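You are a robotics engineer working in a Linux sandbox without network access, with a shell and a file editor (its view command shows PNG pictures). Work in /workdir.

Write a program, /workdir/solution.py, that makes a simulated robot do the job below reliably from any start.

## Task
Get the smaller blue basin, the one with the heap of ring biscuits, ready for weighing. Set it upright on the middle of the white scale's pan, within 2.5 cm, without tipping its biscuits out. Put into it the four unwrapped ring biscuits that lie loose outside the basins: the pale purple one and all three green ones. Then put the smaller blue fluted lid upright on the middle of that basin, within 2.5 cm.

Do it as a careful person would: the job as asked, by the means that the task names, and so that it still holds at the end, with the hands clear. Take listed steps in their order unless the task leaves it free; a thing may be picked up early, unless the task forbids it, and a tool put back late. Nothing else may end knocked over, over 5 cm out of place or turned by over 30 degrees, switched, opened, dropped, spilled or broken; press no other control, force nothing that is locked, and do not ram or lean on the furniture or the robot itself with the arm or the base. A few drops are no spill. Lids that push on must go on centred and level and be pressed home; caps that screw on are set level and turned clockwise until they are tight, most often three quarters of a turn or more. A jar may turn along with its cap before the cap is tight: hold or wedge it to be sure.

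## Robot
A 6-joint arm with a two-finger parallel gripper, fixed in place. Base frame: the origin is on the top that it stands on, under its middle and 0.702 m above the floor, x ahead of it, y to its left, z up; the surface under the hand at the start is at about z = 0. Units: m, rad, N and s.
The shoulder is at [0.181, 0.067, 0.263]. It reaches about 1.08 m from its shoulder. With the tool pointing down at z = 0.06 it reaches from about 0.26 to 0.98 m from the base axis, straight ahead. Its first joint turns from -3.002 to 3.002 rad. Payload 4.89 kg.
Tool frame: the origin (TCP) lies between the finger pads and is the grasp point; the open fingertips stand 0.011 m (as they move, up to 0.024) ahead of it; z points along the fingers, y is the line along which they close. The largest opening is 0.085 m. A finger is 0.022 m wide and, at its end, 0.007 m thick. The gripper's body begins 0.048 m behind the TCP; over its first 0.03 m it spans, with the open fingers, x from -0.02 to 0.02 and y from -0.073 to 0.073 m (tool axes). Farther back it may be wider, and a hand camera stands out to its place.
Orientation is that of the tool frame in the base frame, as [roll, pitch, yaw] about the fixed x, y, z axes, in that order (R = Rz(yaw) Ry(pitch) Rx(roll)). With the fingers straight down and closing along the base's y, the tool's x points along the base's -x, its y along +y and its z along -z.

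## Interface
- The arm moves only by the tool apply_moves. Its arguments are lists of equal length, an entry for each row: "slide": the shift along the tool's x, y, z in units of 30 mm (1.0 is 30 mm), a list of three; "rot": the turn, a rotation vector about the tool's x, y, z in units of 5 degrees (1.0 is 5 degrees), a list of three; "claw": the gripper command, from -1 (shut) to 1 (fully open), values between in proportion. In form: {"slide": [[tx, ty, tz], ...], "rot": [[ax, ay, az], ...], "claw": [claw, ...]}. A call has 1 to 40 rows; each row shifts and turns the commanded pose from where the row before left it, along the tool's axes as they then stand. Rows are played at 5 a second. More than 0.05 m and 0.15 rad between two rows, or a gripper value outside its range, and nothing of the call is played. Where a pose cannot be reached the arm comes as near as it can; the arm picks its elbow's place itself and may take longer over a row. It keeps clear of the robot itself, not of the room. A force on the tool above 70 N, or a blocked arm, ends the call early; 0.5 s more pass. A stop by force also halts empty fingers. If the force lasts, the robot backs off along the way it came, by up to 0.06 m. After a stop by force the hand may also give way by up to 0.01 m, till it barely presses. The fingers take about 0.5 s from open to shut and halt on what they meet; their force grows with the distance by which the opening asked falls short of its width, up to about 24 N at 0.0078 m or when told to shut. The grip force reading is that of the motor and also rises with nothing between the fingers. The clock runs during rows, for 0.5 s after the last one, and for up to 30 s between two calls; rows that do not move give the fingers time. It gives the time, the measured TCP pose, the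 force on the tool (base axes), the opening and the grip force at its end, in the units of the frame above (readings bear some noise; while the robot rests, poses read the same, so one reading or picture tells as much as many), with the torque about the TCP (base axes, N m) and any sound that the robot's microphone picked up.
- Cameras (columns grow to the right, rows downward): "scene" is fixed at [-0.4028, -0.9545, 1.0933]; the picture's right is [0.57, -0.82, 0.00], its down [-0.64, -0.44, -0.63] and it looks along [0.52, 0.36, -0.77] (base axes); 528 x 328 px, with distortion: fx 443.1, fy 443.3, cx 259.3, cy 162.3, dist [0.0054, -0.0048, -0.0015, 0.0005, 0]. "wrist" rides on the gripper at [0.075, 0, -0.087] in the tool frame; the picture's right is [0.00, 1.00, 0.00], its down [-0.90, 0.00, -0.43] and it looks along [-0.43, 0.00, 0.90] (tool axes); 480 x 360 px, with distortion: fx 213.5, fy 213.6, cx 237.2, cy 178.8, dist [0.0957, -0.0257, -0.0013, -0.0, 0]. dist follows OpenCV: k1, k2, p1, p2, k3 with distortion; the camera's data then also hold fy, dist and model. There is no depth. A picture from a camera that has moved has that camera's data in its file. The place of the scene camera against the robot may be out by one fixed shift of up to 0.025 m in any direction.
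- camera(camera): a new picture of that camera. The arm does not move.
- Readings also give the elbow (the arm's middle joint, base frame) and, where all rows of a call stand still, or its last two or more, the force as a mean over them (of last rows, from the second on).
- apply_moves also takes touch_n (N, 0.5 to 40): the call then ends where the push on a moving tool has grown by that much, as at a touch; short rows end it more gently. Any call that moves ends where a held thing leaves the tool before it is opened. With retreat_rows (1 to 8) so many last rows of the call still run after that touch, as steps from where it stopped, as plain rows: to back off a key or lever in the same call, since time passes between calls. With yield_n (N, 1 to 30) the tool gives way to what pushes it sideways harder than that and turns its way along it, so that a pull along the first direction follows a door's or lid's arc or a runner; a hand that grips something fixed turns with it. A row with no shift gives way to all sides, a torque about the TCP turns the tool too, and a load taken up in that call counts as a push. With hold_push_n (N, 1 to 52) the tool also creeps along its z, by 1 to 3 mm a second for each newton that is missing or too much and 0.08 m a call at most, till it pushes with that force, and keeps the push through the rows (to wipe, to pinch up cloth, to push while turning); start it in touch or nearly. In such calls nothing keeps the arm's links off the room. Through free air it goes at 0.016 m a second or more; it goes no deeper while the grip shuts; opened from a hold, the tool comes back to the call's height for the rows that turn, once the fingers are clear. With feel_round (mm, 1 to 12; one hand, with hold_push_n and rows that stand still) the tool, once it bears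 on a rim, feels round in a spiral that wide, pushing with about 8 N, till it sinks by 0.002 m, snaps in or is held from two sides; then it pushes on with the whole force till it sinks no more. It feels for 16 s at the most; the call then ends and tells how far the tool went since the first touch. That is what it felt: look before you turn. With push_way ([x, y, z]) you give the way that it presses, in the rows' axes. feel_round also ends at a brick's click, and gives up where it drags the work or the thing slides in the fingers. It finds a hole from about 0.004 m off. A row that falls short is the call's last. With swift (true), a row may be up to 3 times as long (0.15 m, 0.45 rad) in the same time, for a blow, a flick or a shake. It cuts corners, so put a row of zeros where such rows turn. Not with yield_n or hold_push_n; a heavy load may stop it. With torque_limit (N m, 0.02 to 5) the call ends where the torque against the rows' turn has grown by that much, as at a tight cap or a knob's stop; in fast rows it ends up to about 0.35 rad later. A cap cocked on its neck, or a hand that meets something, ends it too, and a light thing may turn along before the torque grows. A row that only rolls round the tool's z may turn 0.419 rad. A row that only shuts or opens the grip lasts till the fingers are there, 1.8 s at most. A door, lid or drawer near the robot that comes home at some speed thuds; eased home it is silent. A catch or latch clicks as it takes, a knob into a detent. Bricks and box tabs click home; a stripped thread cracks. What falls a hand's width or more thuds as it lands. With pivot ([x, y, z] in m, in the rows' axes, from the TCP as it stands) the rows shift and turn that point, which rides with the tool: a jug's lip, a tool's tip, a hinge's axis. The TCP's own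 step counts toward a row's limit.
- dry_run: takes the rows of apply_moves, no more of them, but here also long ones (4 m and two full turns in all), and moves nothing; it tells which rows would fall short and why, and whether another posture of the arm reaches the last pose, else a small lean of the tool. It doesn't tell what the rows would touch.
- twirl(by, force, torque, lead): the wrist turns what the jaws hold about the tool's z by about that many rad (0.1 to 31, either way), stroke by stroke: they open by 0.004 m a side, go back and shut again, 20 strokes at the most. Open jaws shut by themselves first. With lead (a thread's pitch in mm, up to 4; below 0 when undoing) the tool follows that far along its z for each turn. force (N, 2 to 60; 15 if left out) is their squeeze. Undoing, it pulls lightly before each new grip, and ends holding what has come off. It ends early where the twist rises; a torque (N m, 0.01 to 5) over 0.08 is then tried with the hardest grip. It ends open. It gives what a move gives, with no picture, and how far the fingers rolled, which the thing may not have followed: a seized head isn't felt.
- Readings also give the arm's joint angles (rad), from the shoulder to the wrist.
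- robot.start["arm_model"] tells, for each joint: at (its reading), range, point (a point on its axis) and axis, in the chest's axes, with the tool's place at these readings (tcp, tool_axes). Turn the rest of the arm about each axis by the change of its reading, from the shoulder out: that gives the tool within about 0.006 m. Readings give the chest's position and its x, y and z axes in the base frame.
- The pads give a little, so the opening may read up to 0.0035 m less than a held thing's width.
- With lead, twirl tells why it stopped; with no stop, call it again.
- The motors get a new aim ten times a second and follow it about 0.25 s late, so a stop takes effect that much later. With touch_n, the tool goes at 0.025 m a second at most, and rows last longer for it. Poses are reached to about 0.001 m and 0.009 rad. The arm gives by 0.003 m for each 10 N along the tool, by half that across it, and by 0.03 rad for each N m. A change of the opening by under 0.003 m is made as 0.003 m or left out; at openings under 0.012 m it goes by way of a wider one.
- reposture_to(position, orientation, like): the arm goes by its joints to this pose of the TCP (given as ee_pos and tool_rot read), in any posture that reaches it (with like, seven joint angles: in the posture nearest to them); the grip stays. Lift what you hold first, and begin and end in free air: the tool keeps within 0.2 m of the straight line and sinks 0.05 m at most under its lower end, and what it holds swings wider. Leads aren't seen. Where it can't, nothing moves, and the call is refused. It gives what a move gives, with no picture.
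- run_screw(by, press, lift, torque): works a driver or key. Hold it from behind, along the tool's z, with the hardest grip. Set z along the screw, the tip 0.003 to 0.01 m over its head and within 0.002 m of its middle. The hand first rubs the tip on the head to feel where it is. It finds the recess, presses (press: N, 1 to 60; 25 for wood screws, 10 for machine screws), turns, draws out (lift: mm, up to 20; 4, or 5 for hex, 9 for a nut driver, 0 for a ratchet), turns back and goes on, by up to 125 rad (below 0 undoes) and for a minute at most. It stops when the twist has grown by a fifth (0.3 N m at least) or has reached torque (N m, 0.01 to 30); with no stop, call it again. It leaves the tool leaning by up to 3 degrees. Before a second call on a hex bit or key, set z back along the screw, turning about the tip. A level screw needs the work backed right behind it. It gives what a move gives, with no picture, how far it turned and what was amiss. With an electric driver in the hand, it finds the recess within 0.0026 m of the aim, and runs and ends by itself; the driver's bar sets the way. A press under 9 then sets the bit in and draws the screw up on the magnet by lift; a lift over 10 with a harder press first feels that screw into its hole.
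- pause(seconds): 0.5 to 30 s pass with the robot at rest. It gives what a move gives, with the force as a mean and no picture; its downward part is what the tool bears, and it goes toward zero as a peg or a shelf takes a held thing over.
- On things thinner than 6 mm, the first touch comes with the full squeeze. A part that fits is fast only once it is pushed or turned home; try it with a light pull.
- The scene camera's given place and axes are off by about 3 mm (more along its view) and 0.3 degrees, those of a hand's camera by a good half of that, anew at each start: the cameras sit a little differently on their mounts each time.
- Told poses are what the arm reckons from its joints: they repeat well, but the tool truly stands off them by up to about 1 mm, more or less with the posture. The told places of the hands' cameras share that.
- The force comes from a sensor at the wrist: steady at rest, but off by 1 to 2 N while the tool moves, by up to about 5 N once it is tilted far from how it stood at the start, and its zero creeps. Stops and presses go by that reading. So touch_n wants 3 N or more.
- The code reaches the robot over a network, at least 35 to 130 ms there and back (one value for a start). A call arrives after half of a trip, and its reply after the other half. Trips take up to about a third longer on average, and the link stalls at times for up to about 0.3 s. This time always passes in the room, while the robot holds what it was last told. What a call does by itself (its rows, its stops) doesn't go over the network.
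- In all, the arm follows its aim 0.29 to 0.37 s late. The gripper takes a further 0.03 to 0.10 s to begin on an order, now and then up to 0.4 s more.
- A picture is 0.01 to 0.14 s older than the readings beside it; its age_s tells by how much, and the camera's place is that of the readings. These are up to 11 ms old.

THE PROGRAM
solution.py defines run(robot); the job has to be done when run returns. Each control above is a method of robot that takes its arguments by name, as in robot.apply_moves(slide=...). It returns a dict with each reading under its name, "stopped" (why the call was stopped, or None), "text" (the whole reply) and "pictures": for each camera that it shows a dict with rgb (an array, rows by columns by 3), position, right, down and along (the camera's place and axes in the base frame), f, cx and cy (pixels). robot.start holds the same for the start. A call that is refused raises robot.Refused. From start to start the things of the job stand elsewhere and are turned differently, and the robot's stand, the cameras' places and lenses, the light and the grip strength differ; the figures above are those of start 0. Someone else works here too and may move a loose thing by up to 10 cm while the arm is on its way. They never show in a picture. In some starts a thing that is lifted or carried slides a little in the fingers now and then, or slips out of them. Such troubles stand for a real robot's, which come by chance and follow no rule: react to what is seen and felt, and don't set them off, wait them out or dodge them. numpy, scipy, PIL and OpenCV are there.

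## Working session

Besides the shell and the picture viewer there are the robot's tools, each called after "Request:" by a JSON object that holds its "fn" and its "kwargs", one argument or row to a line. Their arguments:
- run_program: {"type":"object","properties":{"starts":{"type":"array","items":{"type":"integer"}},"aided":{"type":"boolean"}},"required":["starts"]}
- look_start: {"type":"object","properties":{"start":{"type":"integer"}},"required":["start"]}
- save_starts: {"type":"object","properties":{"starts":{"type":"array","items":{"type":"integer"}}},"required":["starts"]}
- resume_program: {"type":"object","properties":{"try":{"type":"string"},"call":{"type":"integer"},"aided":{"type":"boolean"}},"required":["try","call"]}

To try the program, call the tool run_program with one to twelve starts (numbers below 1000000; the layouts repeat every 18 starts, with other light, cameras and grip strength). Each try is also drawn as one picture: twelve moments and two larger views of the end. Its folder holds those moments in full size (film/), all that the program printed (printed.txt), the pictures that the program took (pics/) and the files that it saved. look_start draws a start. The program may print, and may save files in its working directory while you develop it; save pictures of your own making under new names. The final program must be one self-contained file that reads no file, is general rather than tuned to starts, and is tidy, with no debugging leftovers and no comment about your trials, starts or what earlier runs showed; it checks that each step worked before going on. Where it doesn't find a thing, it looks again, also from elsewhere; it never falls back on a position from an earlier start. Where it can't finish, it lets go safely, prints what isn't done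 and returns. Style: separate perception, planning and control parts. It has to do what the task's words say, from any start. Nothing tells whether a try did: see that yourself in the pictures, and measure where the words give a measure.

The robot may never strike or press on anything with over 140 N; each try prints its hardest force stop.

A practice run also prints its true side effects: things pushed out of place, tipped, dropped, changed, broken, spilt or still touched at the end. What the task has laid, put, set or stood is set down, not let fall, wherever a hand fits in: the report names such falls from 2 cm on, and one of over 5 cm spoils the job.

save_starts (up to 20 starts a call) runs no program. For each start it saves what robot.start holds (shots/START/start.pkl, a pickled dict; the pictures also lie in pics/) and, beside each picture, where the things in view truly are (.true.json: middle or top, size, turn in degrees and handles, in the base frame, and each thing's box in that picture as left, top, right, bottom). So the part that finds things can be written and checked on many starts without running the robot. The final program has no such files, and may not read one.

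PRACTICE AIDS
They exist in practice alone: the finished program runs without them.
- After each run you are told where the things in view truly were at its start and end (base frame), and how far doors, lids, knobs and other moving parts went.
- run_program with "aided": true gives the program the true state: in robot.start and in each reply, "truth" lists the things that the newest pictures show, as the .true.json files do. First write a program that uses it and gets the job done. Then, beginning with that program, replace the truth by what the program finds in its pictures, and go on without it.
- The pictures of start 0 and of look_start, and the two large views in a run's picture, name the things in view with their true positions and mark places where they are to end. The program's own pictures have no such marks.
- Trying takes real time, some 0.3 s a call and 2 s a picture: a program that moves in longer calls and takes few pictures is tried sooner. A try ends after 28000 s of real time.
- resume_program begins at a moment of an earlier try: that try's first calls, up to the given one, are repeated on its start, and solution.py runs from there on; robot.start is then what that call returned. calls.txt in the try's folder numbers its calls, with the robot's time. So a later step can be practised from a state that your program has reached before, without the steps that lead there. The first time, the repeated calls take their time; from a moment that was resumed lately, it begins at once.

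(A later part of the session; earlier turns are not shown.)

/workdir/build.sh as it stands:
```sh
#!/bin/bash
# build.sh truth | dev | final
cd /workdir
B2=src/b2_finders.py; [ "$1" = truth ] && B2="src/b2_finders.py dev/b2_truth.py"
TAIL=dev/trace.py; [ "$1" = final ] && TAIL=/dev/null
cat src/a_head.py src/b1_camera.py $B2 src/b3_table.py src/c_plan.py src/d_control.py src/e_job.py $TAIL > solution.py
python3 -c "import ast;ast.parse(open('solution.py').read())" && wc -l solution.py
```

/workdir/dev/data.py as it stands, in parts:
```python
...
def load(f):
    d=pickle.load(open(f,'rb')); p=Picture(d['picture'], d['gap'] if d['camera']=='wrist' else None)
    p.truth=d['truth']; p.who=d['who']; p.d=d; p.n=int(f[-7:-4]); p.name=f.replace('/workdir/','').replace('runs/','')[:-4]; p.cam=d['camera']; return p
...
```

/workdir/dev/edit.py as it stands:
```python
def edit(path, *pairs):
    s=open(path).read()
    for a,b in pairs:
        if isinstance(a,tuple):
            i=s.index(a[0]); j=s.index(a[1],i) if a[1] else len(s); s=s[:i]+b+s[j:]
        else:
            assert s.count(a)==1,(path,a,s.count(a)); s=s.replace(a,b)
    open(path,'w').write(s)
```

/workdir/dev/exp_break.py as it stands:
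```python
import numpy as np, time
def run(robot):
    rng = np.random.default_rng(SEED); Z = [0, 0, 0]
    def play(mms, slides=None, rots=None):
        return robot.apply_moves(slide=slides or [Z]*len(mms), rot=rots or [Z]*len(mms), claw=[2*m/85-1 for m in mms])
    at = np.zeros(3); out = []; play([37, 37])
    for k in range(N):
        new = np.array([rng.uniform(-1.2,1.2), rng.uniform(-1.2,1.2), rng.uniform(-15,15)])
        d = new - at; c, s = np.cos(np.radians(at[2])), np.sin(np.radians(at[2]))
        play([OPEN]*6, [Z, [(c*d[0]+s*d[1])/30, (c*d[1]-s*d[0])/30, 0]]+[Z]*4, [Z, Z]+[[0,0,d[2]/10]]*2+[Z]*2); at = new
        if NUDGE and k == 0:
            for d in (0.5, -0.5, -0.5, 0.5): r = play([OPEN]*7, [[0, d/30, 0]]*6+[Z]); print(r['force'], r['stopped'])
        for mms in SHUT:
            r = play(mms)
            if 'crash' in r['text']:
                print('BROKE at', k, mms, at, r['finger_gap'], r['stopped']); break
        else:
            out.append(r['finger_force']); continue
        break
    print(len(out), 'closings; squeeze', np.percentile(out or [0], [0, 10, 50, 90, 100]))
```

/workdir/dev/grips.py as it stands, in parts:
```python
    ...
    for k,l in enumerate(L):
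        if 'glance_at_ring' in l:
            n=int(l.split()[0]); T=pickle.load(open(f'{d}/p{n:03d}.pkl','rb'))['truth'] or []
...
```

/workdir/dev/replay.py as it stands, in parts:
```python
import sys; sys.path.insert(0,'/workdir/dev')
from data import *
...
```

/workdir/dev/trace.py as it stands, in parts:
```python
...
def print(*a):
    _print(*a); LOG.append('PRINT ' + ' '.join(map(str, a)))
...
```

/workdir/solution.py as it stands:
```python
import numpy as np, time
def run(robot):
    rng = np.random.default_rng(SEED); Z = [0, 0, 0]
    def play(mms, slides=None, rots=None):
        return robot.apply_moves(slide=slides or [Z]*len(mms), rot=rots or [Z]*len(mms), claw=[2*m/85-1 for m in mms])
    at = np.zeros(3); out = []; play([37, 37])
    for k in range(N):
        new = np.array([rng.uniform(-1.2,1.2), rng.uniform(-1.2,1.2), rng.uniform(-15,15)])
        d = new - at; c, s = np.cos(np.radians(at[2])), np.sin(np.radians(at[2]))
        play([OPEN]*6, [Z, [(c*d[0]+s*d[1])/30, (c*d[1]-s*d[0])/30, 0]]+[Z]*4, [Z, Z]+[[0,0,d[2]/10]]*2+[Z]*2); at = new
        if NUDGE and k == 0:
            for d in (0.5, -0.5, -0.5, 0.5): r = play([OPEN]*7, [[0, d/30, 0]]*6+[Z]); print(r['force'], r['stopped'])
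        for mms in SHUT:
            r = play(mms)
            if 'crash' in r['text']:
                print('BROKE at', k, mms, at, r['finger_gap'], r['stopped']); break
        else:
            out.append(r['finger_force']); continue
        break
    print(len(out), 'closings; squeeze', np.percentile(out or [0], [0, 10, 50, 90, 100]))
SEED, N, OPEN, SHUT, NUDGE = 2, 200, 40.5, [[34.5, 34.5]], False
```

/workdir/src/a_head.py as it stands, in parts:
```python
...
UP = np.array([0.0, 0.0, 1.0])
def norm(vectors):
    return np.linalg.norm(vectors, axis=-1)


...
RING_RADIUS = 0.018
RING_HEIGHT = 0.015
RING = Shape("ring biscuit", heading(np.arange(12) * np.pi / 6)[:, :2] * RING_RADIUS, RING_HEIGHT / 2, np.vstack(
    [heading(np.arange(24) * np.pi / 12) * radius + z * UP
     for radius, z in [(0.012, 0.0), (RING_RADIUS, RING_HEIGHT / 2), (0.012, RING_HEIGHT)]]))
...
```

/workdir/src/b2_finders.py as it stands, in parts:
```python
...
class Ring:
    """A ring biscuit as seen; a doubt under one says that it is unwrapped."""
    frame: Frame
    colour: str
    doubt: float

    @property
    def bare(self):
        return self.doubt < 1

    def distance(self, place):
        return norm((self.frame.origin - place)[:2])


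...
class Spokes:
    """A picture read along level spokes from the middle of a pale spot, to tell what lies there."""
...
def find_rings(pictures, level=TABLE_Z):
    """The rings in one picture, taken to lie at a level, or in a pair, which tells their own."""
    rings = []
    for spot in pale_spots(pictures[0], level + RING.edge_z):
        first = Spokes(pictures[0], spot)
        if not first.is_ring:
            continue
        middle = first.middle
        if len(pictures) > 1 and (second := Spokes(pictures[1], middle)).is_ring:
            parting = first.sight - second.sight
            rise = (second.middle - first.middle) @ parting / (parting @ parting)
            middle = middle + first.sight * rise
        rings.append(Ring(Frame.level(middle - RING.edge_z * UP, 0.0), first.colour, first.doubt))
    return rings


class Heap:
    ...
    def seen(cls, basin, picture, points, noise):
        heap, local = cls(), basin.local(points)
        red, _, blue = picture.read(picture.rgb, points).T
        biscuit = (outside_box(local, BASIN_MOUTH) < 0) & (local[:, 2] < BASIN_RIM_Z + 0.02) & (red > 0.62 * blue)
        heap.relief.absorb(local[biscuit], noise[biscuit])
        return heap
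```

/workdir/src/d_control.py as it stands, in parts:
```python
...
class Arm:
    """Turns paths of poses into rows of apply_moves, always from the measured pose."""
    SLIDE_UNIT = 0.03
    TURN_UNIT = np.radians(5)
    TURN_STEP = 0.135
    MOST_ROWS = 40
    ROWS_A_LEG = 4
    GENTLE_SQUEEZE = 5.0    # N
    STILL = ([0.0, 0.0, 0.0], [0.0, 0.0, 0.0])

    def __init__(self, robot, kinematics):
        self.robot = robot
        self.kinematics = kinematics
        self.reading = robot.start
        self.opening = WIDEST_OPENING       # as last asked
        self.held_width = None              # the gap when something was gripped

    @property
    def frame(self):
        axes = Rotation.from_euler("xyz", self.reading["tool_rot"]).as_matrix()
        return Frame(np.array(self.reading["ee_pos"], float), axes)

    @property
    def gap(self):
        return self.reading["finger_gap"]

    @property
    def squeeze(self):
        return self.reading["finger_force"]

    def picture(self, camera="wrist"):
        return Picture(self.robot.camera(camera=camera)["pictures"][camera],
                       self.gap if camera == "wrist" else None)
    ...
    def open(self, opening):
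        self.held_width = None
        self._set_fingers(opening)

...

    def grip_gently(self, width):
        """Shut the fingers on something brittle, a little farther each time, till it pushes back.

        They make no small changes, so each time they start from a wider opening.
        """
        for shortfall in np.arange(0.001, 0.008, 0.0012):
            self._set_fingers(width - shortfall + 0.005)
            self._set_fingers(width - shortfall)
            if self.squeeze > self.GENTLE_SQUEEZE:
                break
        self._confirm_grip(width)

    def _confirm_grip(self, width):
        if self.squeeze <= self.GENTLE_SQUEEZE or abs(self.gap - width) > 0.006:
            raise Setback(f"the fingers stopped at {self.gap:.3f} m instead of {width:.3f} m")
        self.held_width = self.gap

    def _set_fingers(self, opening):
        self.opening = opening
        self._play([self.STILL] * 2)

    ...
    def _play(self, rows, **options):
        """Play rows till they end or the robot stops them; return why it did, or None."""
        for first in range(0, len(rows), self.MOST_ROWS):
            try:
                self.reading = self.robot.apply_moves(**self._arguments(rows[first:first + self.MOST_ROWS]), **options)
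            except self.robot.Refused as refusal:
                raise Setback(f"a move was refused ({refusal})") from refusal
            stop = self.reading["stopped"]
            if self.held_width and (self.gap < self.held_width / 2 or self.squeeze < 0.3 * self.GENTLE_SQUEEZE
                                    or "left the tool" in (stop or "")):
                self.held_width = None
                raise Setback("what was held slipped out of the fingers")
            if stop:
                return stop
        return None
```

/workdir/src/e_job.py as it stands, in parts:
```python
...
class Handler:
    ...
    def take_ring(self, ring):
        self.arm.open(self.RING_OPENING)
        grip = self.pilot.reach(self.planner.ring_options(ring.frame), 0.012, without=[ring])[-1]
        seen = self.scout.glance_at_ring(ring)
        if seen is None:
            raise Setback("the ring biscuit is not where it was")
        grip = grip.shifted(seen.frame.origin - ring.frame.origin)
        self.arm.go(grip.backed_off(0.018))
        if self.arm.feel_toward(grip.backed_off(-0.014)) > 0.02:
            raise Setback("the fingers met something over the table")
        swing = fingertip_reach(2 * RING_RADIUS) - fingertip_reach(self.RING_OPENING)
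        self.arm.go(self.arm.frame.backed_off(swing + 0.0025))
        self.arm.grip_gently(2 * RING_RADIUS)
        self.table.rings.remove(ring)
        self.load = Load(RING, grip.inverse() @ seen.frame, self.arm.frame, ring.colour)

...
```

Request:
{"fn": "resume_program", "kwargs": {
  "try": "023_start53",
  "call": 212
}}

```text
start 53: the program ran to its end; ended at 414 s after 51 calls; force stops 0; side effects: biscuit broken; picture: runs/038_start53/film.png
truly, at the start (base frame, m): small serving basin middle [0.414, -0.442, 0.034], turned 135.0 degrees; scale pan top [0.195, -0.836, 0.043], turned 16.0 degrees; ring biscuit middle [0.526, -0.502, 0.007], turned 136.0 degrees; ring biscuit middle [0.687, -0.593, 0.008], turned 130.0 degrees; ring biscuit middle [0.004, -0.689, 0.014], turned 103.0 degrees; ring biscuit middle [0.472, -0.569, 0.008], turned -54.0 degrees; small fluted lid middle [0.371, -0.766, 0.028], turned 132.0 degrees; ring biscuit middle [0.412, -0.465, 0.03], turned 149.0 degrees; ring biscuit middle [0.384, -0.439, 0.026], turned -145.0 degrees; ring biscuit middle [0.455, -0.439, 0.025], turned 81.0 degrees; ring biscuit middle [0.352, -0.462, 0.019], turned -38.0 degrees; ring biscuit middle [0.43, -0.45, 0.017], turned -118.0 degrees; ring biscuit middle [0.396, -0.488, 0.011], turned -28.0 degrees; ring biscuit middle [0.37, -0.448, 0.011], turned 32.0 degrees; ring biscuit middle [0.404, -0.433, 0.011], turned -74.0 degrees; ring biscuit middle [0.464, -0.424, 0.011], turned 129.0 degrees
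truly, at the end (base frame, m): small serving basin middle [0.195, -0.83, 0.077], turned -167.0 degrees; scale pan top [0.195, -0.836, 0.043], turned 16.0 degrees; ring biscuit middle [0.223, -0.82, 0.059], turned 125.0 degrees; ring biscuit middle [-14.248, 3.925, -60.694], turned 129.0 degrees; ring biscuit middle [0.227, -0.862, 0.06], turned 0.0 degrees; ring biscuit middle [0.167, -0.801, 0.062], turned -127.0 degrees; small fluted lid middle [0.371, -0.766, 0.028], turned 132.0 degrees; food box middle [0.813, -0.7, 0.03], turned -135.0 degrees; lid middle [0.813, -0.7, 0.059], turned -135.0 degrees; full carrier bag middle [0.55, -0.688, 0.029], turned 123.0 degrees; four-ring packet middle [0.442, -0.657, 0.012], turned 128.0 degrees; sample packet middle [0.768, -0.845, 0.009], turned 155.0 degrees
BROKE at 24 [34.5, 34.5] [0.60095183 0.17871959 3.5181641 ] 0.0343 stopped in row 2: the held thing left the tool; the commanded pose is now the measured one
24 closings; squeeze [ 2.1   3.15  5.5   7.95 11.3 ]
```

```bash
cd /workdir && cp dev/exp_break.py solution.py; echo "SEED, N, OPEN, SHUT, NUDGE = 3, 250, 40.5, [[33.8, 33.8]], False" >> solution.py
```

```text
(no output)
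```

Request:
{"fn": "resume_program", "kwargs": {
  "try": "023_start53",
  "call": 212
}}

```text
start 53: the program ran to its end; ended at 1166 s after 501 calls; force stops 0; side effects: biscuit is still touched; picture: runs/039_start53/film.png
truly, at the start (base frame, m): small serving basin middle [0.414, -0.442, 0.034], turned 135.0 degrees; scale pan top [0.195, -0.836, 0.043], turned 16.0 degrees; ring biscuit middle [0.526, -0.502, 0.007], turned 136.0 degrees; ring biscuit middle [0.687, -0.593, 0.008], turned 130.0 degrees; ring biscuit middle [0.004, -0.689, 0.014], turned 103.0 degrees; ring biscuit middle [0.472, -0.569, 0.008], turned -54.0 degrees; small fluted lid middle [0.371, -0.766, 0.028], turned 132.0 degrees; ring biscuit middle [0.412, -0.465, 0.03], turned 149.0 degrees; ring biscuit middle [0.384, -0.439, 0.026], turned -145.0 degrees; ring biscuit middle [0.455, -0.439, 0.025], turned 81.0 degrees; ring biscuit middle [0.352, -0.462, 0.019], turned -38.0 degrees; ring biscuit middle [0.43, -0.45, 0.017], turned -118.0 degrees; ring biscuit middle [0.396, -0.488, 0.011], turned -28.0 degrees; ring biscuit middle [0.37, -0.448, 0.011], turned 32.0 degrees; ring biscuit middle [0.404, -0.433, 0.011], turned -74.0 degrees; ring biscuit middle [0.464, -0.424, 0.011], turned 129.0 degrees
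truly, at the end (base frame, m): small serving basin middle [0.195, -0.83, 0.077], turned -167.0 degrees; scale pan top [0.195, -0.836, 0.043], turned 16.0 degrees; ring biscuit middle [0.223, -0.82, 0.059], turned 125.0 degrees; ring biscuit middle [0.687, -0.595, 0.008], turned 117.0 degrees; ring biscuit middle [0.227, -0.862, 0.06], turned 0.0 degrees; ring biscuit middle [0.167, -0.801, 0.062], turned -127.0 degrees; small fluted lid middle [0.371, -0.766, 0.028], turned 132.0 degrees; food box middle [0.813, -0.7, 0.03], turned -135.0 degrees; lid middle [0.813, -0.7, 0.059], turned -135.0 degrees; full carrier bag middle [0.55, -0.688, 0.029], turned 123.0 degrees; four-ring packet middle [0.442, -0.657, 0.012], turned 128.0 degrees; sample packet middle [0.768, -0.845, 0.009], turned 155.0 degrees
250 closings; squeeze [ 4.5   6.1   8.3  11.31 12.6 ]
```

```bash
cd /workdir && ./build.sh dev && cat > /tmp/rad.py <<'E'
import sys; sys.path.insert(0,'/workdir/dev')
from data import *
out={}
for f in sorted(glob.glob('/workdir/runs/0[12]*/p*.pkl')):
    if int(f.split('/')[3][:3])<15: continue
    d=pickle.load(open(f,'rb'))
    if d['who'][1]!='glance_at_ring' or not d['truth']: continue
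    p=load(f); R=[t for t in p.truth if t['name']=='ring biscuit']
    if not R: continue
    t=min(R,key=lambda t:np.linalg.norm(np.subtract(t['centre'],d['ee_pos'])[:2]))
    if np.linalg.norm(np.subtract(t['centre'],d['ee_pos'])[:2])>0.045: continue
    row=[]
    for dz in (0,0.004):
        s=Spokes(p,np.array(t['centre'])+dz*UP); row.append(2000*s.radius)
    out.setdefault((round(t['size'][0]*1000),s.colour),[]).append(row+[s.tint[1]-(s.tint[0]+s.tint[2])/2])
for k,v in out.items():
    v=np.array(v); print(k,len(v)); print(np.percentile(v,[0,2,10,50,90,98,100],axis=0).T.round(2))
E
python3 /tmp/rad.py
```

```text
1744 solution.py
(37, 'green') 125
[[35.4  35.59 36.61 37.8  38.93 40.26 40.74]
 [34.65 34.81 35.8  36.84 37.94 39.01 39.16]
 [ 0.07  0.09  0.14  0.16  0.2   0.21  0.24]]
(34, 'purple') 44
[[ 3.308e+01  3.308e+01  3.364e+01  3.420e+01  3.487e+01  3.506e+01
   3.529e+01]
 [ 3.229e+01  3.234e+01  3.276e+01  3.343e+01  3.396e+01  3.420e+01
   3.445e+01]
 [-1.100e-01 -1.000e-01 -9.000e-02 -8.000e-02 -5.000e-02 -4.000e-02
  -3.000e-02]]
```

```bash
cd /workdir && cat > /tmp/e.py <<'E'
import sys; sys.path.insert(0,'/workdir/dev')
from edit import edit
edit('src/a_head.py',
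("""RING_HEIGHT = 0.015
""","""RING_HEIGHT = 0.015
RING_WIDTHS = {"green": 0.0363, "purple": 0.0336}       # between the pads
"""))
edit('src/b2_finders.py',
("""    colour: str
    doubt: float
""","""    colour: str
    doubt: float
    width: float = RING_WIDTHS["green"]
"""),
("""    @property
    def doubt(self):
""","""    @property
    def width(self):
        \"\"\"Too narrow a grip would crush a ring, so for the smaller width colour and outline must agree.\"\"\"
        return RING_WIDTHS[self.colour] if self.radius < RING_RADIUS else max(RING_WIDTHS.values())

    @property
    def doubt(self):
"""),
("first.colour, first.doubt))","first.colour, first.doubt, first.width))"))
edit('src/d_control.py',
("""    GENTLE_SQUEEZE = 5.0    # N
""","""    GENTLE_SHORTFALL = 0.0027
    LEAST_SQUEEZE = 2.5     # N
"""),
(("    def grip_gently(self, width):","    def _confirm_grip"),'''    def grip_gently(self, width):
        """Shut the fingers on something brittle: enough to bear on it steadily, and no more.

        If it proves narrower, they start anew from a wider opening, as they make no small changes.
        """
        self._set_fingers(width - self.GENTLE_SHORTFALL)
        if self.squeeze < self.LEAST_SQUEEZE:
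            narrower = self.gap
            self._set_fingers(narrower + 0.005)
            self._set_fingers(narrower - self.GENTLE_SHORTFALL)
        self._confirm_grip(width)

'''),
("self.squeeze <= self.GENTLE_SQUEEZE or","self.squeeze < self.LEAST_SQUEEZE or"),
("self.squeeze < 0.3 * self.GENTLE_SQUEEZE","self.squeeze < 0.4 * self.LEAST_SQUEEZE"))
edit('src/e_job.py',("self.arm.grip_gently(2 * RING_RADIUS)","self.arm.grip_gently(seen.width)"))
E
python3 /tmp/e.py && ./build.sh dev && grep -n "grip_gently" runs/023_start53/log.txt | head -16 | cut -c1-190
```

```text
1752 solution.py
112:93 t=141.6 take_ring>take_ring>grip_gently rows=2 p=[0.4737, -0.5656, 0.0257] rpy=[-180.0, 0.0, 90.0] F=[0.0, -0.4, -0.5] T=[0.06, -0.04, 0.0] gap=0.0399 sq=0.0  
113:94 t=142.9 take_ring>take_ring>grip_gently rows=2 p=[0.4725, -0.5657, 0.0255] rpy=[-180.0, 0.0, 90.0] F=[-0.3, -0.4, -0.7] T=[0.08, -0.07, 0.01] gap=0.0367 sq=5.0  
114:95 t=144.0 take_ring>take_ring>grip_gently rows=2 p=[0.4725, -0.5657, 0.0255] rpy=[-180.0, 0.0, 90.0] F=[-0.1, -0.7, -0.7] T=[0.11, -0.04, 0.01] gap=0.0392 sq=0.1  
115:96 t=145.2 take_ring>take_ring>grip_gently rows=2 p=[0.4725, -0.5657, 0.0256] rpy=[-180.0, 0.0, 90.0] F=[-0.1, -0.6, 0.0] T=[0.12, -0.03, -0.01] gap=0.0367 sq=7.9  
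146:126 t=192.2 take_ring>take_ring>grip_gently rows=2 p=[0.5272, -0.5027, 0.0252] rpy=[-180.0, 0.0, 15.0] F=[0.6, -0.3, -0.1] T=[0.04, 0.06, -0.01] gap=0.0399 sq=0.1  
147:127 t=193.5 take_ring>take_ring>grip_gently rows=2 p=[0.5272, -0.5026, 0.0251] rpy=[-180.0, 0.0, 15.0] F=[0.5, -0.5, -0.2] T=[0.08, 0.04, -0.02] gap=0.0347 sq=0.1  
148:128 t=194.6 take_ring>take_ring>grip_gently rows=2 p=[0.5272, -0.5027, 0.0251] rpy=[-180.0, 0.0, 15.0] F=[0.7, -0.2, -0.1] T=[0.04, 0.09, -0.01] gap=0.0388 sq=0.1  
149:129 t=195.6 take_ring>take_ring>grip_gently rows=2 p=[0.5272, -0.5027, 0.0251] rpy=[-180.0, 0.0, 15.0] F=[0.6, -0.4, -0.3] T=[0.06, 0.07, -0.01] gap=0.0339 sq=0.1  
150:130 t=196.7 take_ring>take_ring>grip_gently rows=2 p=[0.5272, -0.5026, 0.025] rpy=[-180.0, 0.0, 15.0] F=[0.5, -0.3, -0.3] T=[0.04, 0.05, -0.02] gap=0.0381 sq=0.0  
151:131 t=198.0 take_ring>take_ring>grip_gently rows=2 p=[0.5272, -0.5027, 0.0251] rpy=[-180.0, 0.0, 15.0] F=[0.6, -0.5, 0.1] T=[0.06, 0.06, -0.01] gap=0.0339 sq=3.5  
152:132 t=199.1 take_ring>take_ring>grip_gently rows=2 p=[0.5272, -0.5027, 0.025] rpy=[-180.0, 0.0, 15.0] F=[0.6, -0.3, -0.1] T=[0.04, 0.06, -0.02] gap=0.0367 sq=0.1  
153:133 t=200.3 take_ring>take_ring>grip_gently rows=2 p=[0.5272, -0.5027, 0.025] rpy=[-180.0, 0.0, 15.0] F=[0.4, -0.4, 0.4] T=[0.07, 0.04, -0.02] gap=0.0339 sq=6.9  
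199:178 t=273.4 take_ring>take_ring>grip_gently rows=2 p=[0.0062, -0.691, 0.0327] rpy=[-180.0, -38.0, 105.0] F=[-0.1, -1.0, -1.5] T=[0.24, 0.05, 0.0] gap=0.0403 sq=0.2  
200:179 t=274.7 take_ring>take_ring>grip_gently rows=2 p=[0.0062, -0.691, 0.0327] rpy=[-180.0, -38.0, 105.0] F=[-0.3, -1.0, -1.8] T=[0.27, 0.04, -0.01] gap=0.0371 sq=4.0  
201:180 t=275.8 take_ring>take_ring>grip_gently rows=2 p=[0.0062, -0.6909, 0.0327] rpy=[-180.0, -38.0, 105.0] F=[0.0, -0.9, -2.0] T=[0.25, 0.06, 0.02] gap=0.0392 sq=0.1  
202:181 t=277.1 take_ring>take_ring>grip_gently rows=2 p=[0.0062, -0.6909, 0.0326] rpy=[-180.0, -38.0, 105.0] F=[-0.2, -1.0, -1.7] T=[0.25, 0.03, -0.01] gap=0.0367 sq=7.6  
```

```bash
cd /workdir && ls && wc -l src/* && cat build.sh && cat dev/exp_break.py
```

```text
build.sh
dev
faults.sh
pics
runs
shots
solution.py
src
start0
view
  221 src/a_head.py
  202 src/b1_camera.py
  295 src/b2_finders.py
   77 src/b3_table.py
  308 src/c_plan.py
  149 src/d_control.py
  440 src/e_job.py
 1692 total
#!/bin/bash
# build.sh truth | dev | final
cd /workdir
B2=src/b2_finders.py; [ "$1" = truth ] && B2="src/b2_finders.py dev/b2_truth.py"
TAIL=dev/trace.py; [ "$1" = final ] && TAIL=/dev/null
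cat src/a_head.py src/b1_camera.py $B2 src/b3_table.py src/c_plan.py src/d_control.py src/e_job.py $TAIL > solution.py
python3 -c "import ast;ast.parse(open('solution.py').read())" && wc -l solution.py
import numpy as np, time
def run(robot):
    rng = np.random.default_rng(SEED); Z = [0, 0, 0]
    def play(mms, slides=None, rots=None):
        return robot.apply_moves(slide=slides or [Z]*len(mms), rot=rots or [Z]*len(mms), claw=[2*m/85-1 for m in mms])
    at = np.zeros(3); out = []; play([37, 37])
    for k in range(N):
        new = np.array([rng.uniform(-1.2,1.2), rng.uniform(-1.2,1.2), rng.uniform(-15,15)])
        d = new - at; c, s = np.cos(np.radians(at[2])), np.sin(np.radians(at[2]))
        play([OPEN]*6, [Z, [(c*d[0]+s*d[1])/30, (c*d[1]-s*d[0])/30, 0]]+[Z]*4, [Z, Z]+[[0,0,d[2]/10]]*2+[Z]*2); at = new
        if NUDGE and k == 0:
            for d in (0.5, -0.5, -0.5, 0.5): r = play([OPEN]*7, [[0, d/30, 0]]*6+[Z]); print(r['force'], r['stopped'])
        for mms in SHUT:
            r = play(mms)
            if 'crash' in r['text']:
                print('BROKE at', k, mms, at, r['finger_gap'], r['stopped']); break
        else:
            out.append(r['finger_force']); continue
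        break
    print(len(out), 'closings; squeeze', np.percentile(out or [0], [0, 10, 50, 90, 100]))
```

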